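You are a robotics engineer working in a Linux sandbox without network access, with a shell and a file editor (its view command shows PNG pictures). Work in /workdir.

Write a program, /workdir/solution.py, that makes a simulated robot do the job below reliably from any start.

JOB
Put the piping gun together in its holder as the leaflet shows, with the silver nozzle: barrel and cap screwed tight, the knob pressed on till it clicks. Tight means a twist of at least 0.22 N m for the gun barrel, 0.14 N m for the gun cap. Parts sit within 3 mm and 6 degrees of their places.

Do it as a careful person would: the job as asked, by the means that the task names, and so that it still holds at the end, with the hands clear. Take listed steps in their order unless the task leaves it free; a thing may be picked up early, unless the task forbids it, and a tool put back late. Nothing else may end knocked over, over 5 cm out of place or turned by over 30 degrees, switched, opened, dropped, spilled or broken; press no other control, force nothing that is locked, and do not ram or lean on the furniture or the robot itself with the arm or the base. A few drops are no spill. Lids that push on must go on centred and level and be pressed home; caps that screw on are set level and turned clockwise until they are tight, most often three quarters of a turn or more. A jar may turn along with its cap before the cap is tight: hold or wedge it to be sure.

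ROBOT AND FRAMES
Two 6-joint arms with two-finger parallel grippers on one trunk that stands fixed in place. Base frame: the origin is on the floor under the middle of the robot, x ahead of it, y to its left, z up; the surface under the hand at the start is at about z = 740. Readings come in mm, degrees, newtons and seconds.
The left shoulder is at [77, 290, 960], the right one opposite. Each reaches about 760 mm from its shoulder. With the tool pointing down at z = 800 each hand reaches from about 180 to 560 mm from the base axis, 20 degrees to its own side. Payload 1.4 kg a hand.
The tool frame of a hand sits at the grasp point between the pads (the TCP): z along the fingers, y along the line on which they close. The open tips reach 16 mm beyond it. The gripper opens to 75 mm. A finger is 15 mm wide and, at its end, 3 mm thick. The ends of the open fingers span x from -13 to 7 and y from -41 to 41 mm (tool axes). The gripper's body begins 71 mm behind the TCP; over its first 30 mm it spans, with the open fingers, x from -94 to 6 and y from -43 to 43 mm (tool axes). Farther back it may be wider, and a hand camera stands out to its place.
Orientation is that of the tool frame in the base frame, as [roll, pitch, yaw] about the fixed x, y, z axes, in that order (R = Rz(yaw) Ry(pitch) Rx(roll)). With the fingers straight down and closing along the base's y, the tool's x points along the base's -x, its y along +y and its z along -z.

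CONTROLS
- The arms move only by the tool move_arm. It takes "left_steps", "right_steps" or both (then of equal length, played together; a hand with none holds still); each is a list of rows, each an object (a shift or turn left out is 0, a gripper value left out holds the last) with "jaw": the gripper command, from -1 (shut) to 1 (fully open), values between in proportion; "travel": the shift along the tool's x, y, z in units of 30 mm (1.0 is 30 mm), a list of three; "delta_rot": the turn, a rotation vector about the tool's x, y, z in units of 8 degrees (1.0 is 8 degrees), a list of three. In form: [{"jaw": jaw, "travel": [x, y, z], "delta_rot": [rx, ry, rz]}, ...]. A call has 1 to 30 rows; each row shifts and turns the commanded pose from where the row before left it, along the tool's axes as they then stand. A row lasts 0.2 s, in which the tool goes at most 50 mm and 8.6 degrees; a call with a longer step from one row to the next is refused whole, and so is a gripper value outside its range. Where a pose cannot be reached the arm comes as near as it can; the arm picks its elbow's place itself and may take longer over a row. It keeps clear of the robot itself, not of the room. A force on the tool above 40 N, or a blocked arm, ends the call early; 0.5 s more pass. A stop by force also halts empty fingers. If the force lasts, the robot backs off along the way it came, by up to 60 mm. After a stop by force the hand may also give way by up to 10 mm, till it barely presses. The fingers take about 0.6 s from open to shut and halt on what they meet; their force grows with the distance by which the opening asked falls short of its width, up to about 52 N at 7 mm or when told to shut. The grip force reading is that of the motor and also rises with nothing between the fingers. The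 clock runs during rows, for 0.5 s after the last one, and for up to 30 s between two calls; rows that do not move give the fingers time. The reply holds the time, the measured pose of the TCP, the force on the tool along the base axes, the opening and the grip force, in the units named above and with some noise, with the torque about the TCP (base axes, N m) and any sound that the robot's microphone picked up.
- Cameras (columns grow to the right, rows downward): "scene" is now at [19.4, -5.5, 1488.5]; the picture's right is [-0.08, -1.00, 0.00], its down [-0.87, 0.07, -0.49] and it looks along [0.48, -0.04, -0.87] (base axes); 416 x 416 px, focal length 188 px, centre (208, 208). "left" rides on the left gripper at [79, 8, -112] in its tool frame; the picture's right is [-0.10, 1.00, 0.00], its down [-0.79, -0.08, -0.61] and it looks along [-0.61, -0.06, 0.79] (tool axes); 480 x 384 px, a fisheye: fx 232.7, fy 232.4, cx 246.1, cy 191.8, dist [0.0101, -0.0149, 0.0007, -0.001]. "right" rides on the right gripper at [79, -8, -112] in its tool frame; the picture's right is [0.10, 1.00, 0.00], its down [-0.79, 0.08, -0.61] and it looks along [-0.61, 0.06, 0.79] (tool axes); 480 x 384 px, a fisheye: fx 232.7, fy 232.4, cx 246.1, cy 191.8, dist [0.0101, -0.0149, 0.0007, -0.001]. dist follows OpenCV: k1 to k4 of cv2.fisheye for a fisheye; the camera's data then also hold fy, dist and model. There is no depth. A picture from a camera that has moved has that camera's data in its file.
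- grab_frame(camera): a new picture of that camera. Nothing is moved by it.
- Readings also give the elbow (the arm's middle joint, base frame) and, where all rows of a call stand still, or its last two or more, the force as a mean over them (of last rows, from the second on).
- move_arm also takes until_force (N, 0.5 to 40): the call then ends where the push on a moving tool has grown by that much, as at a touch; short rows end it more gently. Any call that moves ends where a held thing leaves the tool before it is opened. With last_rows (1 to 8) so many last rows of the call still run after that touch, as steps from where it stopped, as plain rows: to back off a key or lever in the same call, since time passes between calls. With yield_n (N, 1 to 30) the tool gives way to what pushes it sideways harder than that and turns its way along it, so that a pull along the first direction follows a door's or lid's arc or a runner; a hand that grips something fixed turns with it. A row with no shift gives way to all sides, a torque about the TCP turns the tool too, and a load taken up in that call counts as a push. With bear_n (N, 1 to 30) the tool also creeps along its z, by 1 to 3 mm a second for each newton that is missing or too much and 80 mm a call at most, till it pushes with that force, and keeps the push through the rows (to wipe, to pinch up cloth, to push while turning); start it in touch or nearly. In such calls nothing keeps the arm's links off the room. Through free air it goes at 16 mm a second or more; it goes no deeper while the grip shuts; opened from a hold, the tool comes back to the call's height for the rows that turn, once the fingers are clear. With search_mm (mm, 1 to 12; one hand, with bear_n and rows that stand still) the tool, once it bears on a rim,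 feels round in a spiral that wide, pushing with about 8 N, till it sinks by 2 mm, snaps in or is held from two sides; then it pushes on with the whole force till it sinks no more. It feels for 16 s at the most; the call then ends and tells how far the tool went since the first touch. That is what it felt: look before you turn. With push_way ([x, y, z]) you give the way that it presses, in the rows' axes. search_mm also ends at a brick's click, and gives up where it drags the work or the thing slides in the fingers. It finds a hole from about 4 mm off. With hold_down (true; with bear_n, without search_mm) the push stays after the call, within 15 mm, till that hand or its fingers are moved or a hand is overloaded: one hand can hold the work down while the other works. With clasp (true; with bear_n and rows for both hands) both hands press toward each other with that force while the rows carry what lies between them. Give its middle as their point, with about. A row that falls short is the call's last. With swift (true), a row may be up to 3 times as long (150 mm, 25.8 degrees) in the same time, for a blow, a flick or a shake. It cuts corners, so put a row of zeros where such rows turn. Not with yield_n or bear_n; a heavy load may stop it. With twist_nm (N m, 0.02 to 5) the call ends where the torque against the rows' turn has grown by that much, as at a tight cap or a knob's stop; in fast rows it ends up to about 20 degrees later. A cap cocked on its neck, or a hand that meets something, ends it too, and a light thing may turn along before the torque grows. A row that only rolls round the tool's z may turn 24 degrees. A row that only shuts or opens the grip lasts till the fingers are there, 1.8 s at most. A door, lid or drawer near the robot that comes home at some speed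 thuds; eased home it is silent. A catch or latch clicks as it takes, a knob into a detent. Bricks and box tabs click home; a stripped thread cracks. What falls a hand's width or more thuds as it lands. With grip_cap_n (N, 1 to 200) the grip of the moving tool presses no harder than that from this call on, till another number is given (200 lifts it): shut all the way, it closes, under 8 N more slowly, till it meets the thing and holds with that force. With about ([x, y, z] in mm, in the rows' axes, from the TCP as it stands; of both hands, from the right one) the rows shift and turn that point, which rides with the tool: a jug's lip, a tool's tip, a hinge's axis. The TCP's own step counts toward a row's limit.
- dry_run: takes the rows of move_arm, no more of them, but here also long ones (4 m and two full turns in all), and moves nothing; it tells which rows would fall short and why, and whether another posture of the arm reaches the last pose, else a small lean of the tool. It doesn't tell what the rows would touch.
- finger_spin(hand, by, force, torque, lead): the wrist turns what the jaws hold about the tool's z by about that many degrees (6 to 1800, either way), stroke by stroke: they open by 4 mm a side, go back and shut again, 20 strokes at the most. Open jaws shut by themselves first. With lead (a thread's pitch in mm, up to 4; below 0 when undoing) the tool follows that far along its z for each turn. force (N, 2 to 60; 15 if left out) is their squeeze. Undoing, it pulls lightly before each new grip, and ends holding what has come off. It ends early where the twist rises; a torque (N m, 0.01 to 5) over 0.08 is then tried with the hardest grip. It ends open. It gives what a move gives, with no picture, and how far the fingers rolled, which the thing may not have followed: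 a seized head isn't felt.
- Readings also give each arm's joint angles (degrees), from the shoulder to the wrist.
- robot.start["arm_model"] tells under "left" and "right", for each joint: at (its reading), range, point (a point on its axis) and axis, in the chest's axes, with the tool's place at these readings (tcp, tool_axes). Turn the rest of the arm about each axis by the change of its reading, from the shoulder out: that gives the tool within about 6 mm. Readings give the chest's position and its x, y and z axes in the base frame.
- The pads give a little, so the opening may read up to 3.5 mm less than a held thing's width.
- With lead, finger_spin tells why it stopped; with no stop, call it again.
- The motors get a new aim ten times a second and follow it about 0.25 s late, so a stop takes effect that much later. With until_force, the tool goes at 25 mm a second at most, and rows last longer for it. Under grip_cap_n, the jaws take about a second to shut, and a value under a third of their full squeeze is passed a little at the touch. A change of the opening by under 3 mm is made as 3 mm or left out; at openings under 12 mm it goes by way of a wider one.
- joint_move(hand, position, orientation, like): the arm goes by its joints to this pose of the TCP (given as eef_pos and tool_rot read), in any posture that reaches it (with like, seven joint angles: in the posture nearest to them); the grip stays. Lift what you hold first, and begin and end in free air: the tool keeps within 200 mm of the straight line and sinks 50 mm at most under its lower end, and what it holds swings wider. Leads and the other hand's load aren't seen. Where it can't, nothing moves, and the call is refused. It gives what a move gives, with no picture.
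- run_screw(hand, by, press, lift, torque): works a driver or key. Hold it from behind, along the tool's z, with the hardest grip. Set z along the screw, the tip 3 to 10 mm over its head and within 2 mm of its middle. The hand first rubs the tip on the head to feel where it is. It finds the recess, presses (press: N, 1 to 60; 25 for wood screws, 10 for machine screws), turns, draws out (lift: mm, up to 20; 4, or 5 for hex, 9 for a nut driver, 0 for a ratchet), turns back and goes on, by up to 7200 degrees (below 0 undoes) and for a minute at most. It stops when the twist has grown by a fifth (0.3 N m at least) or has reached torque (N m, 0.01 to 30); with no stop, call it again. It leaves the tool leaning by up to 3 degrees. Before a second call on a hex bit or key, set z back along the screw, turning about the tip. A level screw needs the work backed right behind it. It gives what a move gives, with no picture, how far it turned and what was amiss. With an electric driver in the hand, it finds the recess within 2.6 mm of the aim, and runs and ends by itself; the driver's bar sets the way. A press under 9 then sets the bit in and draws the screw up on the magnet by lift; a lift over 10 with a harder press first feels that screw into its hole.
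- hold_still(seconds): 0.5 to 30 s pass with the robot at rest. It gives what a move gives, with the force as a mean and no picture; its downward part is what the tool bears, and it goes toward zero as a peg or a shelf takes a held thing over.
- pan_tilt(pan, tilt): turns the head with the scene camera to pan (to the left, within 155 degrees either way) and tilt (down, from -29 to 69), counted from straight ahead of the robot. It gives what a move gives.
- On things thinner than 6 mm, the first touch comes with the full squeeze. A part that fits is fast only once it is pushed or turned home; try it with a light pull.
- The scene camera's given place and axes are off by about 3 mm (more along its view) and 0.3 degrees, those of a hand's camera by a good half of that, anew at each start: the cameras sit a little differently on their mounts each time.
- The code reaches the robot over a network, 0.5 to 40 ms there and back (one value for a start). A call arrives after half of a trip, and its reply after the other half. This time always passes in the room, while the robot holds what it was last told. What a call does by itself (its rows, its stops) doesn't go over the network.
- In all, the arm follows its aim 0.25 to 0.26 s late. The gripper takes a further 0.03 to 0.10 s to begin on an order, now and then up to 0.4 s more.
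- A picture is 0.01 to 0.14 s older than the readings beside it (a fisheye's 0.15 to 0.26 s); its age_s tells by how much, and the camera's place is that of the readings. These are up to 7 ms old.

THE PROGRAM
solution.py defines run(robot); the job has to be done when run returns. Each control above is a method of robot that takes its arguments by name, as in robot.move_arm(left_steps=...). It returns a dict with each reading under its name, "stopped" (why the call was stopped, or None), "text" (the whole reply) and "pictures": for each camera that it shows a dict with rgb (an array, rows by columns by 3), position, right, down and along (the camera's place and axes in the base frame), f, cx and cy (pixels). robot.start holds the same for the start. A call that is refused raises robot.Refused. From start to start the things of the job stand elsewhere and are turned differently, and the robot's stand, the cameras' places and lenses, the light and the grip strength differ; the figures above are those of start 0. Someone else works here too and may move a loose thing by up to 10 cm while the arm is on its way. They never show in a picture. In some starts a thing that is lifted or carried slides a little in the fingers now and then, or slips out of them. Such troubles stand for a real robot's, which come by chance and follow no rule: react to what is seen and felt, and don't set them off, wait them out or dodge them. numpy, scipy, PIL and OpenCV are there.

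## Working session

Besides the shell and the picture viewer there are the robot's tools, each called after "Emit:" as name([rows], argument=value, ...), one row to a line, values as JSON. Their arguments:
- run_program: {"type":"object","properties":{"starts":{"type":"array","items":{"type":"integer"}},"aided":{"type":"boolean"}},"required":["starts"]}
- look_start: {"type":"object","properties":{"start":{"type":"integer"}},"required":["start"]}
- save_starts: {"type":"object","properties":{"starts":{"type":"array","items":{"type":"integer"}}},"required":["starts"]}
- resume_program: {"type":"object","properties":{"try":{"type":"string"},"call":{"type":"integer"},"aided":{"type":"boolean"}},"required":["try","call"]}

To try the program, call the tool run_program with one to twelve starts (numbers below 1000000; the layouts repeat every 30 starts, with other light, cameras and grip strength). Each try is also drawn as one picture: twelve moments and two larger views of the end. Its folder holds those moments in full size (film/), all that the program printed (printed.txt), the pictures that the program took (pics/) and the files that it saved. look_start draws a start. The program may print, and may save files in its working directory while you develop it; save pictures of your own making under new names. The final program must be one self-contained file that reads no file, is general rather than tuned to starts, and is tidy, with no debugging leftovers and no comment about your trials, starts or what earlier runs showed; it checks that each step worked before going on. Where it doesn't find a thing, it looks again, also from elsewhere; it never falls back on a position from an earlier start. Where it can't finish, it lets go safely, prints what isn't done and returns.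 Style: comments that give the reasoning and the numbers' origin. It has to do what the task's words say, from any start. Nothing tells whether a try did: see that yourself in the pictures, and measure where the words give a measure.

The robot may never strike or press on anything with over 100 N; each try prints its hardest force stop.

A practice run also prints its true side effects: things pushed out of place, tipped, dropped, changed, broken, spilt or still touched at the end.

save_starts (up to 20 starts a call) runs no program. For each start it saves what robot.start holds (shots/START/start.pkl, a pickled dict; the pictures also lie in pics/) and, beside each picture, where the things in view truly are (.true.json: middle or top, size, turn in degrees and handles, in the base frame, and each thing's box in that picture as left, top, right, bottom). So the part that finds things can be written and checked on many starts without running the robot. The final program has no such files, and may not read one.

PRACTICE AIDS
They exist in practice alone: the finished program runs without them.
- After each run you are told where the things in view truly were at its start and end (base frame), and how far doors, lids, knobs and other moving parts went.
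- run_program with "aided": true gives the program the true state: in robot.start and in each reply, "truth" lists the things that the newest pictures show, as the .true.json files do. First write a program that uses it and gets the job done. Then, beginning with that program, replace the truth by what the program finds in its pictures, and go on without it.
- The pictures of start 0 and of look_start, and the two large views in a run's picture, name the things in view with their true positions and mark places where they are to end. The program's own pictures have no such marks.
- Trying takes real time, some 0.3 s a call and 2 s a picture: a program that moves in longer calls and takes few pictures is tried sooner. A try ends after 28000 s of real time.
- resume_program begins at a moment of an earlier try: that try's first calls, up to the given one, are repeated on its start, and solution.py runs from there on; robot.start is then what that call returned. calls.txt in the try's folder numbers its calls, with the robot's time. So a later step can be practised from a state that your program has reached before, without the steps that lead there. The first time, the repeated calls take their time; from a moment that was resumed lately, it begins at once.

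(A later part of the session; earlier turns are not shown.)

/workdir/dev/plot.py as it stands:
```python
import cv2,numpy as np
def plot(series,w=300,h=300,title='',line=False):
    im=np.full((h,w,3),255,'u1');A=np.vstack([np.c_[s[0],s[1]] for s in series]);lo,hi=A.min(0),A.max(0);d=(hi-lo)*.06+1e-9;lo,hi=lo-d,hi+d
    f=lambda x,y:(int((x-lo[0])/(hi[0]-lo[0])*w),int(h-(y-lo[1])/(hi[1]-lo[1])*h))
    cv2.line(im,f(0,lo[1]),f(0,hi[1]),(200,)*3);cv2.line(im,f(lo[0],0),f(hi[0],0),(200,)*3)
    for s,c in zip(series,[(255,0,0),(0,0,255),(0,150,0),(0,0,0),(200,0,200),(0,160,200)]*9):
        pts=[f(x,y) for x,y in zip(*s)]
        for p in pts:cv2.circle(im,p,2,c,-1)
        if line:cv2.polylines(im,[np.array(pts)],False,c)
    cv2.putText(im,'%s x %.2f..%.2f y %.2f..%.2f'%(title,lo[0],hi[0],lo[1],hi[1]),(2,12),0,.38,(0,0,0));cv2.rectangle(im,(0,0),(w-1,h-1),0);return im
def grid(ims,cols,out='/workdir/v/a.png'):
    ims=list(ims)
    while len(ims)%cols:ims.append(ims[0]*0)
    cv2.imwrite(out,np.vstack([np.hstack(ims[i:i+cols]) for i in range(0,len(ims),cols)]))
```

Emit:
run_program(starts=[368,369,370,371,372,373])

```text
start 368: the program ran to its end; ended at 753 s after 369 calls; force stops 0; side effects: none; picture: runs/057_start368/film.png
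truly, at the start (base frame, mm): gun collar middle [445.0, -259.0, 752.0], turned 130.0 degrees; round nozzle middle [287.0, 34.0, 757.0], turned 157.0 degrees; gun plunger middle [352.0, -321.0, 807.0], turned 87.0 degrees; dose sleeve middle [475.0, -331.0, 751.0], turned -121.0 degrees; gun barrel middle [529.0, -65.0, 760.0], turned -120.0 degrees; gun cap middle [245.0, -160.0, 749.0], turned 40.0 degrees; gun knob middle [364.0, -234.0, 752.0], turned 94.0 degrees; star nozzle middle [375.0, 54.0, 762.0], turned -90.0 degrees; nozzle block middle [375.0, 90.0, 750.0], turned -90.0 degrees
truly, at the end (base frame, mm): gun collar middle [385.0, -100.0, 802.0], turned -150.0 degrees; round nozzle middle [459.0, -96.0, 752.0], turned 46.0 degrees; gun plunger middle [352.0, -321.0, 807.0], turned 87.0 degrees; dose sleeve middle [475.0, -331.0, 751.0], turned -121.0 degrees; gun barrel middle [529.0, -65.0, 760.0], turned -120.0 degrees; gun cap middle [245.0, -160.0, 749.0], turned 40.0 degrees; gun knob middle [364.0, -234.0, 752.0], turned 94.0 degrees; thumb nut middle [280.0, 535.0, 748.0], turned -90.0 degrees; thumb nut middle [280.0, 475.0, 748.0], turned -90.0 degrees; mill crank middle [290.0, 390.0, 749.0], turned 0.0 degrees; long shaft roller middle [403.0, 432.0, 770.0], turned 16.0 degrees; roller rest middle [445.0, 455.0, 747.0], turned -90.0 degrees; short shaft roller middle [487.0, 455.0, 770.0], turned 1.0 degrees; flour drawer middle [315.0, 820.0, 761.0], turned -90.0 degrees
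113 Trouble: test drop of the nozzle at 24.
170 Trouble: the nozzle is nowhere to be seen.
231 Trouble: the nozzle is nowhere to be seen.
304 Trouble: the nozzle is nowhere to be seen.
365 Trouble: the nozzle is nowhere to be seen.
365 Stopped: the nozzle could not be fitted.
369 Not done: nozzle, barrel, plunger, cap, sleeve, knob.

start 369: the program ran to its end; ended at 1156 s after 628 calls; force stops 0; side effects: none; picture: runs/057_start369/film.png
truly, at the start (base frame, mm): gun collar middle [326.0, 135.0, 752.0], turned -37.0 degrees; round nozzle middle [478.0, 406.0, 757.0], turned -23.0 degrees; gun plunger middle [591.0, 44.0, 807.0], turned -58.0 degrees; dose sleeve middle [279.0, -107.0, 751.0], turned 172.0 degrees; gun barrel middle [349.0, 249.0, 760.0], turned -102.0 degrees; gun cap middle [519.0, -56.0, 749.0], turned 168.0 degrees; gun knob middle [282.0, -25.0, 752.0], turned -149.0 degrees; star nozzle middle [425.0, 204.0, 762.0], turned -90.0 degrees; nozzle block middle [425.0, 240.0, 750.0], turned -90.0 degrees; mill crank middle [340.0, 540.0, 749.0], turned 0.0 degrees; long shaft roller middle [453.0, 582.0, 770.0], turned 16.0 degrees
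truly, at the end (base frame, mm): gun collar middle [435.0, 50.0, 802.0], turned -30.0 degrees; gun plunger middle [434.0, 51.0, 865.0], turned -16.0 degrees; dose sleeve middle [279.0, -107.0, 751.0], turned 172.0 degrees; gun barrel middle [435.0, 50.0, 840.0], turned 123.0 degrees; gun cap middle [437.0, 52.0, 924.0], turned 173.0 degrees; gun knob middle [282.0, -25.0, 752.0], turned -149.0 degrees; mill crank middle [340.0, 540.0, 749.0], turned 0.0 degrees; thumb nut middle [330.0, 625.0, 748.0], turned -90.0 degrees; thumb nut middle [330.0, 685.0, 748.0], turned -90.0 degrees; long shaft roller middle [453.0, 582.0, 770.0], turned 16.0 degrees; roller rest middle [495.0, 605.0, 747.0], turned -90.0 degrees; nozzle block middle [425.0, 240.0, 750.0], turned -90.0 degrees; short shaft roller middle [537.0, 605.0, 770.0], turned 1.0 degrees; star nozzle middle [425.0, 204.0, 762.0], turned -90.0 degrees
113 Trouble: test drop of the nozzle at 2.
140 Trouble: test drop of the barrel at 2.
287 Trouble: test drop of the plunger at 22.
367 Trouble: test drop of the cap at 1.
431 Trouble: the cap is nowhere to be seen.
499 Trouble: the cap is nowhere to be seen.
562 Trouble: the cap is nowhere to be seen.
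624 Trouble: the cap is nowhere to be seen.
624 Stopped: the cap could not be fitted.
628 Not done: cap, sleeve, knob.

start 370: the program ran to its end; ended at 1292 s after 886 calls; force stops 0; side effects: none; picture: runs/057_start370/film.png
truly, at the start (base frame, mm): gun collar middle [302.0, -204.0, 752.0], turned -85.0 degrees; round nozzle middle [264.0, 28.0, 757.0], turned 122.0 degrees; gun plunger middle [350.0, -108.0, 807.0], turned -93.0 degrees; dose sleeve middle [500.0, -109.0, 751.0], turned -106.0 degrees; gun barrel middle [535.0, 138.0, 760.0], turned 64.0 degrees; gun cap middle [593.0, 15.0, 749.0], turned 126.0 degrees; gun knob middle [568.0, -193.0, 752.0], turned 169.0 degrees; mill crank middle [340.0, 440.0, 749.0], turned 0.0 degrees; thumb nut middle [330.0, 525.0, 748.0], turned -90.0 degrees; long shaft roller middle [453.0, 482.0, 770.0], turned 16.0 degrees; thumb nut middle [330.0, 585.0, 748.0], turned -90.0 degrees; roller rest middle [495.0, 505.0, 747.0], turned -90.0 degrees; short shaft roller middle [537.0, 505.0, 770.0], turned 1.0 degrees; nozzle block middle [425.0, 140.0, 750.0], turned -90.0 degrees; star nozzle middle [425.0, 104.0, 762.0], turned -90.0 degrees
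truly, at the end (base frame, mm): gun collar middle [435.0, -50.0, 802.0], turned -92.0 degrees; dose sleeve middle [435.0, -50.0, 902.0], turned -60.0 degrees; gun barrel middle [435.0, -50.0, 840.0], turned -74.0 degrees; gun cap middle [435.0, -50.0, 882.0], turned -105.0 degrees; gun knob middle [435.0, -50.0, 935.0], turned -163.0 degrees; thumb nut middle [330.0, 525.0, 748.0], turned -90.0 degrees; thumb nut middle [330.0, 585.0, 748.0], turned -90.0 degrees; mill crank middle [340.0, 440.0, 749.0], turned 0.0 degrees; long shaft roller middle [453.0, 482.0, 770.0], turned 16.0 degrees; roller rest middle [495.0, 505.0, 747.0], turned -90.0 degrees; short shaft roller middle [537.0, 505.0, 770.0], turned 1.0 degrees
112 Trouble: test drop of the nozzle at 19.
139 Trouble: test drop of the barrel at 20.
354 Trouble: test drop of the plunger at 16.
405 Trouble: the plunger has to be taken anew.
475 Trouble: the cap is no longer there.
499 Trouble: test drop of the cap at 10.
709 Trouble: test drop of the sleeve at 9.
806 Trouble: test drop of the knob at 21.
886 The piping gun is put together.

start 371: the program ran to its end; ended at 783 s after 501 calls; force stops 0; side effects: none; picture: runs/057_start371/film.png
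truly, at the start (base frame, mm): gun collar middle [331.0, 44.0, 752.0], turned 161.0 degrees; round nozzle middle [515.0, 209.0, 757.0], turned 72.0 degrees; gun plunger middle [310.0, -246.0, 807.0], turned 75.0 degrees; dose sleeve middle [469.0, -241.0, 751.0], turned 70.0 degrees; gun barrel middle [552.0, -47.0, 760.0], turned 85.0 degrees; gun cap middle [620.0, -240.0, 749.0], turned 33.0 degrees; gun knob middle [308.0, -80.0, 752.0], turned 116.0 degrees; star nozzle middle [425.0, 154.0, 762.0], turned -90.0 degrees; nozzle block middle [425.0, 190.0, 750.0], turned -90.0 degrees
truly, at the end (base frame, mm): gun collar middle [435.0, 0.0, 802.0], turned 148.0 degrees; gun plunger middle [398.0, -167.0, 752.0], turned 68.0 degrees; dose sleeve middle [469.0, -241.0, 751.0], turned 70.0 degrees; gun barrel middle [435.0, 0.0, 840.0], turned 77.0 degrees; gun cap middle [620.0, -240.0, 749.0], turned 33.0 degrees; gun knob middle [308.0, -80.0, 752.0], turned 116.0 degrees; mill crank middle [340.0, 490.0, 749.0], turned 0.0 degrees; thumb nut middle [330.0, 575.0, 748.0], turned -90.0 degrees; thumb nut middle [330.0, 635.0, 748.0], turned -90.0 degrees; long shaft roller middle [453.0, 532.0, 770.0], turned 16.0 degrees; roller rest middle [495.0, 555.0, 747.0], turned -90.0 degrees; short shaft roller middle [537.0, 555.0, 770.0], turned 1.0 degrees; nozzle block middle [424.0, 190.0, 750.0], turned -91.0 degrees
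112 Trouble: test drop of the nozzle at 20.
145 Trouble: test drop of the barrel at 13.
348 Trouble: test drop of the plunger at 23.
380 Trouble: the fingers have not got the plunger.
422 Trouble: the plunger has to be taken anew.
458 Trouble: the plunger has to be taken anew.
497 Trouble: the plunger has to be taken anew.
497 Stopped: the plunger could not be fitted.
501 Not done: plunger, cap, sleeve, knob.

start 372: the program ran to its end; ended at 662 s after 354 calls; force stops 0; side effects: none; picture: runs/057_start372/film.png
truly, at the start (base frame, mm): gun collar middle [298.0, 280.0, 752.0], turned -179.0 degrees; round nozzle middle [524.0, 332.0, 757.0], turned 36.0 degrees; gun plunger middle [314.0, -278.0, 807.0], turned -164.0 degrees; dose sleeve middle [484.0, -53.0, 751.0], turned -48.0 degrees; gun barrel middle [302.0, 60.0, 760.0], turned 152.0 degrees; gun cap middle [564.0, 88.0, 749.0], turned 85.0 degrees; gun knob middle [383.0, -219.0, 752.0], turned 55.0 degrees; mill crank middle [340.0, 540.0, 749.0], turned 0.0 degrees; thumb nut middle [330.0, 625.0, 748.0], turned -90.0 degrees; long shaft roller middle [453.0, 582.0, 770.0], turned 16.0 degrees; thumb nut middle [330.0, 685.0, 748.0], turned -90.0 degrees; nozzle block middle [425.0, 240.0, 750.0], turned -90.0 degrees; star nozzle middle [425.0, 204.0, 762.0], turned -90.0 degrees; roller rest middle [495.0, 605.0, 747.0], turned -90.0 degrees; short shaft roller middle [537.0, 605.0, 770.0], turned 1.0 degrees
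truly, at the end (base frame, mm): gun collar middle [435.0, 50.0, 802.0], turned 150.0 degrees; round nozzle middle [433.0, 50.0, 807.0], turned -3.0 degrees; gun plunger middle [314.0, -278.0, 807.0], turned -164.0 degrees; dose sleeve middle [484.0, -53.0, 751.0], turned -48.0 degrees; gun barrel middle [302.0, 60.0, 760.0], turned 152.0 degrees; gun cap middle [564.0, 88.0, 749.0], turned 85.0 degrees; gun knob middle [383.0, -219.0, 752.0], turned 55.0 degrees; mill crank middle [340.0, 540.0, 749.0], turned 0.0 degrees; thumb nut middle [330.0, 625.0, 748.0], turned -90.0 degrees; thumb nut middle [330.0, 685.0, 748.0], turned -90.0 degrees; long shaft roller middle [453.0, 582.0, 770.0], turned 16.0 degrees; roller rest middle [495.0, 605.0, 747.0], turned -90.0 degrees; short shaft roller middle [537.0, 605.0, 770.0], turned 1.0 degrees; nozzle block middle [425.0, 240.0, 750.0], turned -90.0 degrees; star nozzle middle [425.0, 204.0, 762.0], turned -90.0 degrees
113 Trouble: test drop of the nozzle at 14.
160 Trouble: the nozzle is nowhere to be seen.
228 Trouble: the nozzle is nowhere to be seen.
280 Trouble: the nozzle is nowhere to be seen.
350 Trouble: the nozzle is nowhere to be seen.
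350 Stopped: the nozzle could not be fitted.
354 Not done: nozzle, barrel, plunger, cap, sleeve, knob.

start 373: the program ran to its end; ended at 750 s after 350 calls; force stops 0; side effects: none; picture: runs/057_start373/film.png
truly, at the start (base frame, mm): gun collar middle [344.0, 32.0, 752.0], turned -52.0 degrees; round nozzle middle [398.0, -136.0, 757.0], turned 73.0 degrees; gun plunger middle [562.0, -162.0, 807.0], turned 94.0 degrees; dose sleeve middle [357.0, -320.0, 751.0], turned -156.0 degrees; gun barrel middle [606.0, -42.0, 760.0], turned 115.0 degrees; gun cap middle [361.0, -225.0, 749.0], turned -83.0 degrees; gun knob middle [514.0, -367.0, 752.0], turned -158.0 degrees; thumb nut middle [380.0, 475.0, 748.0], turned -90.0 degrees; mill crank middle [390.0, 390.0, 749.0], turned 0.0 degrees; thumb nut middle [380.0, 535.0, 748.0], turned -90.0 degrees; long shaft roller middle [503.0, 432.0, 770.0], turned 16.0 degrees; roller rest middle [545.0, 455.0, 747.0], turned -90.0 degrees; short shaft roller middle [587.0, 455.0, 770.0], turned 1.0 degrees; star nozzle middle [475.0, 54.0, 762.0], turned -90.0 degrees; nozzle block middle [475.0, 90.0, 750.0], turned -90.0 degrees
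truly, at the end (base frame, mm): gun collar middle [485.0, -100.0, 802.0], turned -90.0 degrees; round nozzle middle [484.0, -97.0, 807.0], turned 70.0 degrees; gun plunger middle [562.0, -162.0, 807.0], turned 94.0 degrees; dose sleeve middle [357.0, -320.0, 751.0], turned -156.0 degrees; gun barrel middle [606.0, -42.0, 760.0], turned 115.0 degrees; gun cap middle [361.0, -225.0, 749.0], turned -83.0 degrees; gun knob middle [514.0, -367.0, 752.0], turned -158.0 degrees; thumb nut middle [380.0, 535.0, 748.0], turned -90.0 degrees; thumb nut middle [380.0, 475.0, 748.0], turned -90.0 degrees; mill crank middle [390.0, 390.0, 749.0], turned 0.0 degrees; long shaft roller middle [503.0, 432.0, 770.0], turned 16.0 degrees; roller rest middle [545.0, 455.0, 747.0], turned -90.0 degrees; short shaft roller middle [587.0, 455.0, 770.0], turned 1.0 degrees; flour drawer middle [415.0, 820.0, 761.0], turned -90.0 degrees
110 Trouble: test drop of the nozzle at 8.
162 Trouble: the nozzle is nowhere to be seen.
221 Trouble: the nozzle is nowhere to be seen.
276 Trouble: the nozzle is nowhere to be seen.
345 Trouble: the nozzle is nowhere to be seen.
345 Stopped: the nozzle could not be fitted.
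350 Not done: nozzle, barrel, plunger, cap, sleeve, knob.
```

```bash
cd /workdir && ls runs/057_start368 runs/057_start368/film | head -40; cat /tmp/m.py; cat /tmp/ov.py; cat dev/fits.py | head -60; cat dev/hooks.py
```

```text
runs/057_start368:
calls.txt
dbg.txt
film
film.png
log.pkl
pics
printed.txt
snap117.pkl
snap173.pkl
snap234.pkl
snap307.pkl
snap46.pkl
snap92.pkl
solution.py

runs/057_start368/film:
00_0s.png
01_41s.png
02_68s.png
03_110s.png
04_151s.png
05_204s.png
06_250s.png
07_334s.png
08_457s.png
09_612s.png
10_657s.png
11_753s.png
import sys,cv2,numpy as np,glob
run=sys.argv[1]; ids=sys.argv[2].split(','); box=[int(v) for v in sys.argv[3].split(',')] if len(sys.argv)>3 else (140,60,360,280)
z=float(sys.argv[4]) if len(sys.argv)>4 else 1.8
ims=[]
for i in ids:
    f=glob.glob(f'runs/{run}*/pics/{int(i):03d}_*.png')[0]
    im=cv2.imread(f)[box[1]:box[3],box[0]:box[2]]
    im=cv2.resize(im,None,fx=z,fy=z,interpolation=cv2.INTER_CUBIC)
    cv2.putText(im,f.split('/')[-1][:-4],(4,16),0,.55,(0,255,255),1)
    ims.append(im)
n=4
while len(ims)%n:ims.append(0*ims[0])
cv2.imwrite('v/a.png',np.vstack([np.hstack(ims[k:k+n]) for k in range(0,len(ims),n)]))
import sys,pickle,zlib;sys.path.insert(0,'/workdir/dev')
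from lib import *
ims=[];name=sys.argv[1]
for a in sys.argv[2:]:
  r,ns=a.split(':');D=pickle.load(open('/workdir/runs/%s/log.pkl'%r.replace('.','_start'),'rb'))
  for n in map(int,ns.split(',')):
    f=max([f for f in D['log'] if f['kind']=='fit' and f['n']==n and f['name']==name],key=lambda f:f['score'])
    p=Picture(D['pics'][n]);p.pose=f['cam'];p.usable=np.frombuffer(zlib.decompress(f['usable']),'u1').reshape(p.usable.shape)
    c=p.pixels(middle_of(name,f['pose']));z=5;o=np.round(c-(52,42)).astype(int)
    im=cv2.resize((255*(p.rgb[o[1]:o[1]+84,o[0]:o[0]+104]/255)**.7).astype('u1'),None,fx=z,fy=z,interpolation=cv2.INTER_CUBIC)[...,::-1].copy()
    for pose,col in((f['pose'],(0,255,0)),(f['guess'],(0,255,255))):
        P,_,_=p.in_sight(name,pose,{})
        for uv in p.pixels(carry(pose,P)):cv2.circle(im,tuple(np.round((uv-o+.5)*z-.5).astype(int)),1,col,-1)
    ims.append(im)
cv2.imwrite('/workdir/v/a.png',np.hstack(ims))
# fits.py RUN:lo[-hi][,..] ... [-name]: best fit of each name in each picture
import sys,glob,pickle,zlib;sys.path.insert(0,'/workdir/dev')
from lib import *
from plot import grid as G
ims=[];skip=[a[1:] for a in sys.argv[1:] if a[0]=='-'];raw='+raw' in sys.argv;box=([int(a[4:]) for a in sys.argv if a[:4]=='+box']+[200])[0]
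for a in sys.argv[1:]:
  if a[0] in'-+':continue
  r,ns=a.split(':');d='/workdir/runs/'+r.replace('.','_start');D=pickle.load(open(d+'/log.pkl','rb'));B={}
  R=[(int(x.split('-')[0]),int(x.split('-')[-1])) for x in ns.split(',')]
  for f in D['log']:
    if f['kind']=='fit' and any(lo<=f['n']<=hi for lo,hi in R) and f['name'] not in skip and f['score']>B.get((f['n'],f['name']),{'score':-1})['score']:B[f['n'],f['name']]=f
  for f in B.values():
    p=Picture(D['pics'][f['n']]);p.pose=f['cam'];p.usable=np.frombuffer(zlib.decompress(f['usable']),'u1').reshape(p.usable.shape)
    im=draw(p,[(f['name'],f['pose'])],f['others'],300/box,box,dots=not raw);cv2.putText(im,'%s %d %s %.2f'%(r,f['n'],f['name'],f['score']),(4,16),0,.5,(0,255,255),1);ims.append(cv2.resize(im,(300,300)))
print(len(ims));G(ims[:20],min(5,len(ims)))


# ======== dev hooks
import pickle,time,os,zlib
np.set_printoptions(precision=2,suppress=True,linewidth=220)
LOG=[];PICS={};CUR={'n':0,'t':0,'arm':None,'truth':None}
TRUE=dict(collar='gun collar',nozzle='round nozzle',barrel='gun barrel',plunger='gun plunger',cap='gun cap',sleeve='dose sleeve',knob='gun knob')
import builtins
def say(*a):
    with open('dbg.txt','a') as f:builtins.print('[%d %.0f]'%(CUR['n'],CUR['t']),*[('%.2f'%x if isinstance(x,float) else x) for x in a],file=f)
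def print(*a):
    say('PRINT',*a)
    if 'in place' not in str(a[0]):builtins.print(CUR['n'],*a)
class Spy:
    def __init__(s,r): s._r=r;s.start=r.start;s.Refused=r.Refused
    def __getattr__(s,k):
        f=getattr(s._r,k)
        def g(**kw):
            r=f(**kw);CUR['n']+=1;CUR['t']=r.get('t',CUR['t'])
            if k=='grab_frame':CUR['truth']=r.get('truth');CUR['pic']=r['pictures'][kw['camera']];PICS[CUR['n']]=dict(CUR['pic'],truth=CUR['truth'],camera=kw['camera'])
            x={a:b for a,b in r.items() if not a.startswith(('left_','right_','chest','head','right joints','left joints')) and a not in('t','text','pictures','truth','stopped','taken')}
            if k=='dry_run':pass
            elif x or r.get('stopped'):say('!!',k,r.get('stopped'),x)
            elif k=='move_arm' and not r['text'].startswith('t:'):say('!! text',r['text'].split('\nt:')[0][:300])
            return r
        return g
def truth_of(name):
    t=CUR['truth'];t=t['things'] if isinstance(t,dict) and 'things' in t else t
    for x in t or ():
        if x['name']==TRUE.get(name):return '%s yaw %s tilt %s'%(x['centre'],x['yaw'],x['tilt'])
    return ''
_fit=Picture.fit
def fit(s,name,guess,doubt,others,*a,**k):
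    f=_fit(s,name,guess,doubt,others,*a,**k)
    if s.dist is not None:
        d=amounts(inverse(guess)@f.pose)
        if not CUR.get('quiet'):say('  fit',name,f.score,'d',d,'mid',middle_of(name,f.pose).round(1),'tilt %.1f'%angle_between(f.pose[:3,2],Z),truth_of(name))
        LOG.append(dict(kind='fit',n=CUR['n'],name=name,guess=guess,doubt=doubt,others=dict(others),pose=f.pose,score=f.score,cam=s.pose,usable=zlib.compress(s.usable.tobytes())))
    return f
Picture.fit=fit
_play=Arm.play
def play(s,aims,width=None,**k):
    try:_play(s,aims,width,**k)
    finally:
        T=s.load if s.holds else s.tool@shift(PINCH);H=CUR.get('job') and CUR['job'].places.get('holder')
        LOG.append(dict(kind='move',n=CUR['n'],t=CUR['t'],arm=s.name,q=s.q,aim=s.aim,tool=s.tool,holds=s.holds,held=s.held,F=s.reading('contact_force'),M=s.reading('wrist_torque'),w=s.width))
        if H is not None and H is not False and s.holds and norm((inverse(H)@T)[:2,3])<15:
            L=inverse(H)@T;e=s.lead(s.held[:3,3])
            say('   .',s.holds,L[:3,3].round(1),'tilt',np.degrees(L[:2,2]).round(1),'spin %.1f'%heading(L[:3,0]),'lead',e.round(1),'F',s.reading('contact_force'),'Mz',s.reading('wrist_torque')[2],'w',s.width,s.reading('grip_force'))
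Arm.play=play
def traced(cls,names):
    for n in names:
        if hasattr(cls,n):
            def mk(f,n):
                def g(s,*a,**k):
                    say('>',n,*[x.name if isinstance(x,Arm) else x for x in a if isinstance(x,(str,Arm,int,float))])
                    if n=='add':snap()
                    try:
                        r=f(s,*a,**k)
                        if isinstance(r,(bool,np.bool_)):say('<',n,r)
                        if n=='stroke':say('<',n,*r)
                        return r
                    except Trouble as e:say('<',n,'TROUBLE',e);raise
                return g
            setattr(cls,n,mk(getattr(cls,n),n))
traced(Job,'first_survey survey calibrate inspect find pick put_on put_down let_go fasten stroke press confirm recover add make_room'.split());traced(Arm,['rub'])
_match=Colours.match
def match(s,name,pose,tint,reach=12):
    r=_match(s,name,pose,tint,reach)
    return r
Colours.match=match
_rec=Job.recognise
def rec(s,pic,name,target):
    LOG.append(dict(kind='rec',n=CUR['n'],name=name,target=target,places=dict(s.places),done=list(s.done),cam=pic.pose,usable=zlib.compress(pic.usable.tobytes())))
    CUR['quiet']=True
    try:r=_rec(s,pic,name,target)
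    finally:CUR['quiet']=False
    say('  recognise',name,*(['None'] if r is None else [middle_of(name,r).round(1),'tilt %.0f head %.0f'%(angle_between(r[:3,2],Z),heading(r[:3,2]))]),'truth',truth_of(name));return r
Job.recognise=rec
_ta=Colours.table_around
def ta(s,name,pose):
    r=_ta(s,name,pose);say('  around',r,'overlap',s.match(name,pose,s.tint(name),reach=1)[0]);return r
Colours.table_around=ta
_tw=Job.twist
def tw(s,arm):
    t=_tw(s,arm);say('   twist',t,'Mz',arm.reading('wrist_torque')[2],'yaw %.1f'%heading(arm.tool[:3,1]),'lag %.1f'%wrap(heading(arm.tool[:3,1])-heading(arm.model.tool(arm.aim)[:3,1])),carry(inverse(s.places['holder'])@arm.tool,PINCH).round(1),arm.reading('contact_force'),arm.width,arm.reading('grip_force'));return t
Job.twist=tw
_sink=Arm.sink
def sink(s,tool,point,creep,force):
    g=_sink(s,tool,point,creep,force);m=-s.miss(tool,point);c=s.model.camera(s.q)[0][:3,3]-carry(s.tool,point);c=unit(c*[1,1,0])
    say('  sink',s.holds,s.name,'gap',g,'away %.2f side %.2f'%(-m@c,m@np.cross(Z,c)),'pitch %.0f'%angle_between(s.tool[:3,2],-Z),'Fz',s.reading('contact_force')[2]);return g
Arm.sink=sink
_ml=Job.measure_load
def ml(s,arm,pic):
    h=arm.held;_ml(s,arm,pic);d=amounts(shift(-PINCH)@arm.held@inverse(h)@shift(PINCH));say('  load',arm.holds,'moved',d.round(1),'SLID' if norm(d[:3])>2.5 or norm(d[3:])>3 else '')
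Job.measure_load=ml
def snap(tag=''):
    j=CUR['job'];say('SNAP',tag)
    pickle.dump(dict(job={k:v for k,v in j.__dict__.items() if k not in('robot','arms','bench','places')},bench=j.bench.__dict__,arms=[{**{k:v for k,v in a.__dict__.items() if k not in('robot','model','reply')},'reply':{k:v for k,v in a.reply.items() if k!='pictures'},'model':a.model.__dict__} for a in j.arms]),open('snap%d.pkl'%CUR['n'],'wb'))
def restore(robot,run,n):
    d=pickle.load(open('/workdir/runs/%s/snap%d.pkl'%(run,n),'rb'));j=Job.__new__(Job);j.eyes=[];j.__dict__.update(d['job']);j.robot=robot;j.bench=Bench();j.bench.__dict__.update(d['bench']);j.places=j.bench.places;j.arms=[]
    for x in d['arms']:
        a=Arm.__new__(Arm);a.mishaps=[];a.heard="";a.span=0;a.__dict__.update(x);a.robot=robot;a.model=Calibration.__new__(Calibration);a.model.__dict__.update(x['model']);j.arms.append(a)
    CUR['job']=j;CUR['n']=n;return j
_init=Job.__init__
def init(s,r):_init(s,r);CUR['job']=s
Job.__init__=init
_run=run
def run(robot):
    t0=time.process_time()
    try:_run(Spy(robot))
    finally:
        say('cpu',time.process_time()-t0);j=CUR['job']
        pickle.dump(dict(log=LOG,pics=PICS,bench=j.bench.__dict__,models=[a.model.__dict__ for a in j.arms]),open('log.pkl','wb'))
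```

```bash
cd /workdir && cat src/50_arm.py; cat exp/res.py
```

```text
# ---------------------------------------------------------------- one arm

STIFFNESS = np.radians([80, 80, 80, 10, 10, 10])     # N m a degree: torque over lag in a push
# What the motors do not see: give under the hand's weight (degrees a mm of lever), and gear play.
SAG = np.array([0, .11, 0, .44, .6, 0]) / 100
PLAY = np.array([.13, .03, .02, 0, .05, .06])
TRAIL, SOFT = 4., .4                 # a sinking tool trails by 4 mm; each mm more presses with 0.4 N
PINCH = np.array([1., 0., 9.])       # middle of the pads' bearing area, in the tool's frame


def ease(rows):
    """Shares of a move, row by row, that starts and ends gently and tops at 1 / rows a row."""
    count = int(rows * np.pi / 2) + 1
    return (1 - np.cos(np.pi * np.arange(1, count + 1) / count)) / 2


class Trouble(Exception):
    """A step did not work."""


class Calibration:
    """Where the hand truly is for given joint angles: a Kalman filter fed with views of the holder.

    Its state: the joints' zero errors, their errors that change from posture to posture, the
    shoulder's misplacement and the hand camera's.
    """
    DRIFT = np.array([.05, .04, .04, .08, .08, .06])

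    def __init__(self, side, mount):
        self.side, self.mount, self.shoulder = side, mount, shift(SHOULDER * [1, side, 1])
        self.state = np.zeros(24)
        self.state[[1, 16]] = .5, -.8          # the arm's root leans under its weight
        self.doubt = spread(.5, .5, .5, 3, 1, 4, *self.DRIFT, 12, 8, 4, .4, .5, .3,
                            1.5, 1.5, 1.5, .15, .15, .15)

    def allow_for(self, holder, doubt):
        """All is measured from the holder, so an error in its place is one more of the shoulder."""
        A = adjoint(inverse(self.shoulder) @ holder)
        self.doubt[12:18, 12:18] += A @ doubt @ A.T

    def age(self, travel):
        keep = np.ones(24)
        keep[6:12] = np.exp(-travel / 12)      # 12 degrees on, the posture counts as a new one
        self.state *= keep
        self.doubt *= np.outer(keep, keep)
        self.doubt[6:12, 6:12] += spread(*self.DRIFT) * (1 - keep[6] ** 2)

    def root(self):
        return self.shoulder @ motion(self.state[12:18]) @ inverse(self.shoulder)

    def errors(self, q):
        weight = carry(forward(self.side, q), (-40, 0, -90))     # the hand's centre of mass
        levers = -np.degrees(jacobian(self.side, q, weight)[..., 2, :])
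        return self.state[:6] + self.state[6:12] + SAG * levers

    def links(self, q):
        root = self.root()
        return [root @ F for F in links(self.side, q + self.errors(q))]

    def tool(self, q):
        return self.links(q)[-1]

    def angles(self, tool):
        q = joint_angles(self.side, inverse(self.root()) @ tool)
        return q - self.errors(q - self.state[:6])

    def lens(self):
        return self.mount @ motion(self.state[18:])

    def camera(self, q):
        """The camera's pose, and how it shifts and turns, in its own axes, with the state."""
        q = q + self.errors(q)
        T = forward(self.side, q) @ self.lens()
        J = np.kron(np.eye(2), T[:3, :3].T) @ jacobian(self.side, q, T[:3, 3])
        return self.root() @ T, np.hstack([J, J, adjoint(inverse(T) @ self.shoulder), np.eye(6)])

    def camera_doubt(self, q):
        J = self.camera(q)[1]
        return J @ self.doubt @ J.T + spread(.15, .15, .15, .03, .03, .03)

    def learn(self, q, camera, information):
        noise = np.linalg.inv(information + 1e-4 * np.eye(6)) + spread(.15, .15, .15, .03, .03, .03)
        before = self.state.copy()
        for _ in range(3):
            T, J = self.camera(q)
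            gain = self.doubt @ J.T @ np.linalg.inv(J @ self.doubt @ J.T + noise)
            self.state = before + gain @ (amounts(inverse(T) @ camera) + J @ (self.state - before))
        self.doubt -= gain @ J @ self.doubt


class Arm:
    def __init__(self, robot, name):
        self.robot, self.name, self.side = robot, name, SIDE[name]
        self.reply = robot.start
        self.motors = joint_angles(self.side, self.read_pose())
        self.q, self.aim = self.motors.copy(), self.motors.copy()
        self.aim_known = False
        self.model = Calibration(self.side, inverse(self.read_pose())
                                 @ camera_pose(robot.start["pictures"][name]))
        self.holds = None                      # the part in the fingers
        self.taken = self.held = None          # its pose in the tool's frame, at the grip and now
        self.span = 0.                         # its width between the pads
        self.mishaps = []                      # postures in which something went wrong
        self.heard = ""                        # the sounds during its moves

    def reading(self, what):
        return self.reply[f"{self.name}_{what}"]

    def read_pose(self):
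        R = Rotation.from_euler("xyz", self.reading("tool_rot"), degrees=True).as_matrix()
        return frame(R, self.reading("eef_pos"))

    def take_in(self, pose):
        """The pose is read finer than the joints are, so the angles are worked out from it."""
        self.motors = joint_angles(self.side, pose)
        q = np.clip(self.q, self.motors - PLAY, self.motors + PLAY)
        self.model.age(np.abs(q - self.q).max())
        self.q = q

    @property
    def tool(self):
        return self.model.tool(self.q)

    @property
    def width(self):
        return self.reading("width")

    def spans(self, width):
        """Whether the shut fingers stand that wide; the pads give by up to 3.5 mm."""
        return abs(self.width - width) < 5

    @property
    def load(self):
        """The pose of the held part."""
        return self.tool @ self.held

    def play(self, aims, width=None, **options):
        """Sends joint aims as rows. Rows count from the last aim, so that is kept track of."""
        rows, path = [], [self.aim]
        for aim, w in zip(aims, np.broadcast_to(width, len(aims))):
            x = amounts(inverse(forward(self.side, path[-1])) @ forward(self.side, aim))
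            parts = int(max(norm(x[:3]) / 47, norm(x[3:]) / 8.3)) + 1      # a row's limits: 50, 8.6
            for q in np.linspace(path[-1], aim, parts + 1)[1:]:
                x = amounts(inverse(forward(self.side, path[-1])) @ forward(self.side, q))
                rows.append({"travel": list(x[:3] / 30), "delta_rot": list(x[3:] / 8)})
                if w is not None:
                    rows[-1]["jaw"] = float(np.clip(w / 37.5 - 1, -1, 1))
                path.append(q)
        for first in range(0, len(rows), 30):
            self.reply = self.robot.move_arm(**{f"{self.name}_steps": rows[first:first + 30]}, **options)
            self.take_in(self.read_pose())
            self.heard += self.reply.get("heard", "")
            self.aim = path[min(first + 30, len(rows))]
            stop = self.reply["stopped"] or next((key for key in self.reply if "out of reach" in key), None)
            if stop:
                self.aim, self.aim_known = self.motors.copy(), False
                raise Trouble(stop)

    def anchor(self):
        """In free air: sets the aim outright, at the start and after a stop has shifted it."""
        if not self.aim_known:
            self.aim = self.motors.copy()
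            self.reply = self.robot.joint_move(
                hand=self.name, position=self.reading("eef_pos"),
                orientation=self.reading("tool_rot"), like=self.reading("joint angles"))
            self.take_in(self.read_pose())
            self.aim_known = True

    def glide(self, stops, speed=45, width=None):
        """Goes through joint postures, easing in and out of each; speed in mm (or 1/5.5 degree) a row."""
        aims = [self.aim]
        for stop in stops:
            T = forward(self.side, np.linspace(aims[-1], stop, 9))
            steps = np.array([amounts(step) for step in inverse(T[:-1]) @ T[1:]])
            size = 8 * max(norm(steps[:, :3]).max(), 5.5 * norm(steps[:, 3:]).max())
            aims += list(aims[-1] + np.outer(ease(size / speed), stop - aims[-1]))
        self.play(aims[1:] + aims[-1:], width)

    def follow(self, tools, lead=0, **options):
        """One row for each pose; lead is added to the joints' aims."""
        path = self.model.angles(tools)
        if joint_room(path).min() < -1:
            raise Trouble("the way is out of the arm's reach")
        self.play(path + lead, **options)

    def slide(self, tool, speed=20, **options):
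        """Goes straight to a pose near by."""
        here = self.tool
        x = amounts(inverse(here) @ tool)
        shares = ease(max(norm(x[:3]), 5.5 * norm(x[3:])) / speed)
        self.follow(np.array([here @ motion(x * s) for s in shares]),
                    np.outer(1 - shares, self.aim - self.q), **options)

    def push(self, way, rows=1):
        """Shifts the aim, and so keeps the lead that it has over the tool."""
        self.follow(shift(np.linspace(0, way, rows + 1)[1:]) @ self.model.tool(self.aim))

    def miss(self, tool, point):
        """By how much a point of the tool falls short of where that pose would have it."""
        return carry(tool, point) - carry(self.tool, point)

    def lead(self, point):
        return self.miss(self.model.tool(self.aim), point)

    def settle(self, tool, within, height, tries=8):
        """Friction leaves the pads 1 mm aside and 4 mm off in height; this adds the miss to the aim."""
        for _ in range(tries):
            miss = self.miss(tool, PINCH)
            if norm(miss[:2]) < within and abs(miss[2]) < height:
                return
            # Friction alone shows as 3 N upward, and takes a lead of 13 mm, at the most.
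            if self.reading("contact_force")[2] > 4.5 or norm(self.lead(PINCH)) > 18:
                if norm(miss) > 5:
                    raise Trouble("the hand meets something")
                return self.relax()
            self.push(miss * (.7, .7, .9))

    def give(self, force, point, torque=(0, 0, 0)):
        """The joint offsets with which the soft arm exerts a force (N) and a torque (N m)."""
        J = jacobian(self.side, self.q, carry(forward(self.side, self.q), point))
        return (np.degrees(J[:3].T @ force) / 1000 + J[3:].T @ torque) / STIFFNESS

    def sink(self, tool, point, creep, force):
        """Goes down toward a pose until the tool bears with that force.

        While more than creep is left, it takes small steps and steers the point. It tells the height
        that was left when the point was last within 4 mm of its line.
        """
        trim, left = self.lead(point) * (1, 1, 0), np.inf
        level = self.lead(point)[2] - self.miss(tool, point)[2]
        while True:
            miss = self.miss(tool, point)
            gap, push = -miss[2], SOFT * (-miss[2] - level - TRAIL)
            left = gap if norm(miss[:2]) < 4 else left
            deflected = gap < creep and norm(miss[:2]) > 5       # it is sliding down the outside
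            if push >= force or gap < -12 or deflected:
                return left
            if gap > creep or norm(miss[:2]) > 1.5:
                trim += miss * (.5, .5, 0)
            touches = push > .6
            step = 3.5 if touches else 1.5 if gap > creep else np.clip(gap - 3, 2.5, 14)
            level -= step
            # An aim far beyond a touch would also push sideways; that part of it goes in as a force.
            ahead = min(gap - level, TRAIL + (0 if touches else step))
            heights = gap - ahead + (0 if touches else np.linspace(step, 0, int(step / 5) + 2)[1:])
            self.follow(shift(trim + np.outer(heights, Z)) @ tool,
                        self.give(-Z * SOFT * (gap - level - ahead), point))

    def rub(self, radius):
        """Circles twice while it keeps pushing, so that a part on a rim finds its way in."""
        angles = np.linspace(0, 4 * np.pi, 17)
        ways = np.c_[np.cos(angles), np.sin(angles), 0 * angles] * radius
        self.follow(shift(np.vstack([ways, 0 * Z])) @ self.model.tool(self.aim))

    def relax(self):
        self.play(np.linspace(self.aim, self.q, 3 + int(norm(self.lead(PINCH)) / 20))[1:])

    def rise(self, height):
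        """Straight up, as far as the arm reaches."""
        tools = shift(np.outer(np.linspace(height, 0, 5, endpoint=False), Z)) @ self.tool
        reached = joint_room(self.model.angles(tools)) > 0
        if reached.any():
            self.slide(tools[reached.argmax()])

    def close(self, squeeze):
        self.play([self.aim] * (6 if squeeze > 8 else 25), 0, grip_cap_n=squeeze)    # slow under 8 N

    def open(self, width):
        self.relax()
        self.play([self.aim] * 3, width, grip_cap_n=200)

    def look(self):
        # The arm is 0.25 s late and the picture as old again, so it would show the arm still moving.
        self.reply = self.robot.hold_still(seconds=.5)
        if any("leant on" in key for key in self.reply):
            raise Trouble("the arm leans on something")
        picture = Picture(self.robot.grab_frame(camera=self.name)["pictures"][self.name])
        self.take_in(picture.pose @ inverse(self.model.mount))
        picture.pose = self.model.camera(self.q)[0]
        picture.hide_fingers(picture.pose @ inverse(self.model.mount), self.width)
        return picture


def run(robot):
    for r, n in CASES:
        t = float([l for l in open(f'/workdir/runs/{r}/calls.txt') if l.startswith(f'{n} ')][0].split()[1])
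        if abs(t - robot.start['t']) < .3:
            break
    job = restore(robot, r, n)
    for name in job.missing()[:1]:
        for attempt in range(9):
            try:
                if attempt:
                    job.recover(name)
                job.add(name)
                print(f"The {name} is in place.")
                break
            except (Trouble, robot.Refused) as trouble:
                print(f"Trouble: {trouble}.")
    job.withdraw()
CASES=[('045_start310',107)]
```

```bash
cd /workdir && for r in 368 369 371 372 373; do echo == $r; grep -nE "DROP|PRINT|recognise|> (find|confirm|survey)|< confirm" runs/057_start$r/dbg.txt | sed -n '/DROP/,$p' | cut -c1-170 | head -40; done
```

```text
== 368
85:[112 201] DROP nozzle [ 21. -12.  91.] r 23.95
88:[113 203] PRINT Trouble: test drop of the nozzle at 24.
92:[117 207] > confirm nozzle 24.00
97:[123 219] < confirm False
98:[123 219] > find nozzle
99:[123 219] > survey
101:[129 231]   recognise nozzle None truth 
102:[132 234]   recognise nozzle None truth 
105:[135 237]   recognise nozzle None truth 
106:[138 240]   recognise nozzle None truth 
109:[149 266]   recognise nozzle None truth 
113:[164 300]   recognise nozzle None truth 
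114:[167 304]   recognise nozzle None truth 
118:[170 309] PRINT Trouble: the nozzle is nowhere to be seen.
122:[173 312] > find nozzle
123:[173 312] > survey
125:[179 324]   recognise nozzle None truth 
128:[183 335]   recognise nozzle None truth 
129:[187 348]   recognise nozzle None truth 
133:[191 358]   recognise nozzle None truth 
135:[194 363]   recognise nozzle None truth 
141:[203 377]   recognise nozzle None truth 
143:[206 383]   recognise nozzle [ 459.2 -105.2  752. ] tilt 67 head 2 truth 
145:[209 388]   recognise nozzle None truth 
147:[212 395]   recognise nozzle None truth 
149:[215 402]   recognise nozzle [ 464.8 -103.7  752.1] tilt 67 head 128 truth 
153:[231 448] PRINT Trouble: the nozzle is nowhere to be seen.
157:[234 452] > find nozzle
158:[234 452] > survey
160:[240 466]   recognise nozzle None truth 
161:[243 468]   recognise nozzle None truth 
164:[246 473]   recognise nozzle None truth 
165:[250 485]   recognise nozzle None truth 
169:[254 498]   recognise nozzle [ 467.2 -102.8  752.1] tilt 67 head 125 truth 
171:[257 504]   recognise nozzle None truth 
173:[262 518]   recognise nozzle None truth 
175:[267 532]   recognise nozzle None truth 
177:[270 537]   recognise nozzle None truth 
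181:[276 548]   recognise nozzle None truth 
183:[279 552]   recognise nozzle None truth 
== 369
87:[112 186] DROP nozzle [ 5.  0. 93.] r 1.86
91:[113 188] PRINT Trouble: test drop of the nozzle at 2.
96:[117 192] > confirm nozzle 24.00
99:[120 198] < confirm True
100:[120 198] PRINT The nozzle is in place.
103:[120 198] > find barrel
104:[120 198] > survey
107:[127 213]   recognise barrel [348.  257.4 759.9] tilt 90 head -102 truth 
119:[139 238] DROP barrel [-1.  2. 89.] r 1.69
123:[140 239] PRINT Trouble: test drop of the barrel at 2.
128:[144 244] > confirm barrel 68
131:[147 249] < confirm True
229:[266 412] > confirm barrel 57.50 left
232:[268 413] < confirm True
233:[268 413] PRINT The barrel is in place.
236:[268 413] > find plunger
237:[268 413] > survey
240:[274 428]   recognise plunger [594.9  49.6 807.5] tilt 0 head 7 truth 
251:[286 444] DROP plunger [ 10. -19. 158.] r 21.54
254:[287 446] PRINT Trouble: test drop of the plunger at 22.
258:[291 451] > confirm plunger 61.50
263:[297 458] < confirm False
264:[297 458] > find plunger
265:[297 458] > survey
268:[303 471]   recognise plunger [ 480.7 -226.3  751.3] tilt 95 head -141 truth 
270:[306 475]   recognise plunger [ 481.7 -225.9  750.4] tilt 95 head -141 truth 
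313:[345 522] > confirm plunger 61.50 right
316:[347 524] < confirm True
317:[347 524] PRINT The plunger is in place.
320:[347 524] > find cap
321:[347 524] > survey
324:[353 538]   recognise cap [524.7 -39.4 749.1] tilt 0 head 36 truth 
336:[366 555] DROP cap [ -2.  -0. 213.] r 1.07
340:[367 556] PRINT Trouble: test drop of the cap at 1.
345:[371 561] > confirm cap 146
346:[371 561] < confirm False
347:[371 561] > find cap
348:[371 561] > survey
350:[378 576]   recognise cap None truth 
351:[381 580]   recognise cap None truth 
== 371
86:[111 187] DROP nozzle [  9. -16.  94.] r 20.30
89:[112 189] PRINT Trouble: test drop of the nozzle at 20.
93:[116 194] > confirm nozzle 24.00
96:[121 210] < confirm True
97:[121 210] PRINT The nozzle is in place.
100:[121 210] > find barrel
101:[121 210] > survey
104:[128 227]   recognise barrel [555.5 -48.7 759.7] tilt 90 head 84 truth 
116:[144 265] DROP barrel [ -8. -11.  92.] r 13.39
120:[145 266] PRINT Trouble: test drop of the barrel at 13.
125:[149 271] > confirm barrel 68
130:[157 297] < confirm False
131:[157 297] > find barrel
132:[157 297] > survey
135:[163 311]   recognise barrel [483.1 150.3 760.8] tilt 90 head -102 truth 
174:[201 359] > confirm barrel 68 left
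177:[203 360] < confirm True
275:[327 528] > confirm barrel 57.50 left
278:[329 529] < confirm True
279:[329 529] PRINT The barrel is in place.
282:[329 529] > find plunger
283:[329 529] > survey
286:[335 541]   recognise plunger [ 310.5 -247.7  807.8] tilt 1 head 10 truth 
297:[347 558] DROP plunger [ 21.   8. 167.] r 23.07
301:[348 560] PRINT Trouble: test drop of the plunger at 23.
305:[352 565] > confirm plunger 61.50
310:[358 571] < confirm False
311:[358 571] > find plunger
312:[358 571] > survey
315:[364 585]   recognise plunger [565.4  46.2 751.3] tilt 95 head 21 truth 
317:[367 590]   recognise plunger [565.5  47.  751.3] tilt 95 head 22 truth 
326:[380 607] PRINT Trouble: the fingers have not got the plunger.
330:[383 610] > find plunger
331:[383 610] > survey
334:[389 626]   recognise plunger [576.9  22.3 751.4] tilt 95 head 32 truth 
336:[393 640]   recognise plunger [577.5  23.6 751.3] tilt 95 head 34 truth 
355:[422 682] PRINT Trouble: the plunger has to be taken anew.
359:[425 685] > find plunger
360:[425 685] > survey
363:[431 696]   recognise plunger [ 369.2 -175.1  751.5] tilt 95 head 24 truth 
== 372
86:[112 174] DROP nozzle [-13.   3.  93.] r 14.07
90:[113 176] PRINT Trouble: test drop of the nozzle at 14.
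95:[117 180] > confirm nozzle 24.00
100:[123 188] < confirm False
101:[123 188] > find nozzle
102:[123 188] > survey
104:[129 201]   recognise nozzle None truth 
105:[132 206]   recognise nozzle None truth 
108:[135 209]   recognise nozzle None truth 
109:[138 214]   recognise nozzle None truth 
113:[160 267] PRINT Trouble: the nozzle is nowhere to be seen.
117:[163 270] > find nozzle
118:[163 270] > survey
120:[169 283]   recognise nozzle None truth 
121:[172 286]   recognise nozzle None truth 
124:[175 290]   recognise nozzle None truth 
125:[178 295]   recognise nozzle None truth 
128:[181 300]   recognise nozzle None truth 
130:[184 306]   recognise nozzle [429.3 330.  772.7] tilt 75 head -90 truth 
131:[187 312]   recognise nozzle None truth 
132:[190 316]   recognise nozzle None truth 
133:[193 321]   recognise nozzle None truth 
137:[200 338]   recognise nozzle None truth 
139:[203 345]   recognise nozzle None truth 
143:[221 386]   recognise nozzle None truth 
145:[224 390]   recognise nozzle None truth 
149:[228 402] PRINT Trouble: the nozzle is nowhere to be seen.
153:[231 406] > find nozzle
154:[231 406] > survey
156:[237 419]   recognise nozzle None truth 
157:[240 423]   recognise nozzle None truth 
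160:[243 427]   recognise nozzle None truth 
161:[246 431]   recognise nozzle None truth 
165:[249 436]   recognise nozzle None truth 
167:[252 439]   recognise nozzle None truth 
171:[259 455]   recognise nozzle None truth 
172:[262 462]   recognise nozzle None truth 
176:[280 502] PRINT Trouble: the nozzle is nowhere to be seen.
180:[283 506] > find nozzle
181:[283 506] > survey
== 373
87:[109 188] DROP nozzle [-5.  8. 94.] r 8.30
91:[110 190] PRINT Trouble: test drop of the nozzle at 8.
96:[114 194] > confirm nozzle 24.00
101:[121 209] < confirm False
102:[121 209] > find nozzle
103:[121 209] > survey
105:[127 225]   recognise nozzle None truth 
106:[132 240]   recognise nozzle None truth 
109:[135 244]   recognise nozzle None truth 
111:[139 257]   recognise nozzle None truth 
117:[162 317] PRINT Trouble: the nozzle is nowhere to be seen.
121:[165 320] > find nozzle
122:[165 320] > survey
124:[171 335]   recognise nozzle None truth 
126:[175 349]   recognise nozzle [437.3  42.5 752.2] tilt 67 head -3 truth 
128:[178 354]   recognise nozzle [484.9   1.3 750.5] tilt 54 head 89 truth 
129:[183 371]   recognise nozzle None truth 
130:[186 375]   recognise nozzle None truth 
133:[190 389]   recognise nozzle None truth 
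134:[193 393]   recognise nozzle None truth 
142:[210 426]   recognise nozzle None truth 
144:[213 432]   recognise nozzle None truth 
148:[221 456] PRINT Trouble: the nozzle is nowhere to be seen.
152:[224 459] > find nozzle
153:[224 459] > survey
155:[230 474]   recognise nozzle None truth 
156:[233 479]   recognise nozzle None truth 
159:[237 494]   recognise nozzle None truth 
160:[241 508]   recognise nozzle None truth 
164:[245 522]   recognise nozzle None truth 
166:[248 527]   recognise nozzle None truth 
170:[273 580]   recognise nozzle None truth 
172:[276 584]   recognise nozzle None truth 
176:[276 584] PRINT Trouble: the nozzle is nowhere to be seen.
180:[279 589] > find nozzle
181:[279 589] > survey
183:[285 603]   recognise nozzle None truth 
184:[289 617]   recognise nozzle None truth 
187:[293 631]   recognise nozzle None truth 
188:[297 644]   recognise nozzle None truth 
```

```bash
cd /workdir && python - <<'E'
import cv2,numpy as np,glob
ims=[]
for r,ids in(('368',(120,123,206,215)),('372',(117,120,123,160)),('373',(114,117,121,162)),('369',(371,378,381,400))):
    fs=sorted(glob.glob(f'runs/057_start{r}/pics/*_[lr]*.png'))
    ns=[int(f.split('/')[-1].split('_')[0]) for f in fs]
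    row=[]
    for i in ids:
        f=fs[int(np.argmin(np.abs(np.array(ns)-i)))]
        im=cv2.imread(f)[50:270,130:370];im=cv2.resize(im,None,fx=1.6,fy=1.6,interpolation=cv2.INTER_CUBIC)
        cv2.putText(im,r+' '+f.split('/')[-1][:-4],(4,16),0,.55,(0,255,255),1);row.append(im)
    ims.append(np.hstack(row))
cv2.imwrite('v/a.png',np.vstack(ims))
E
```

```text
(no output)
```

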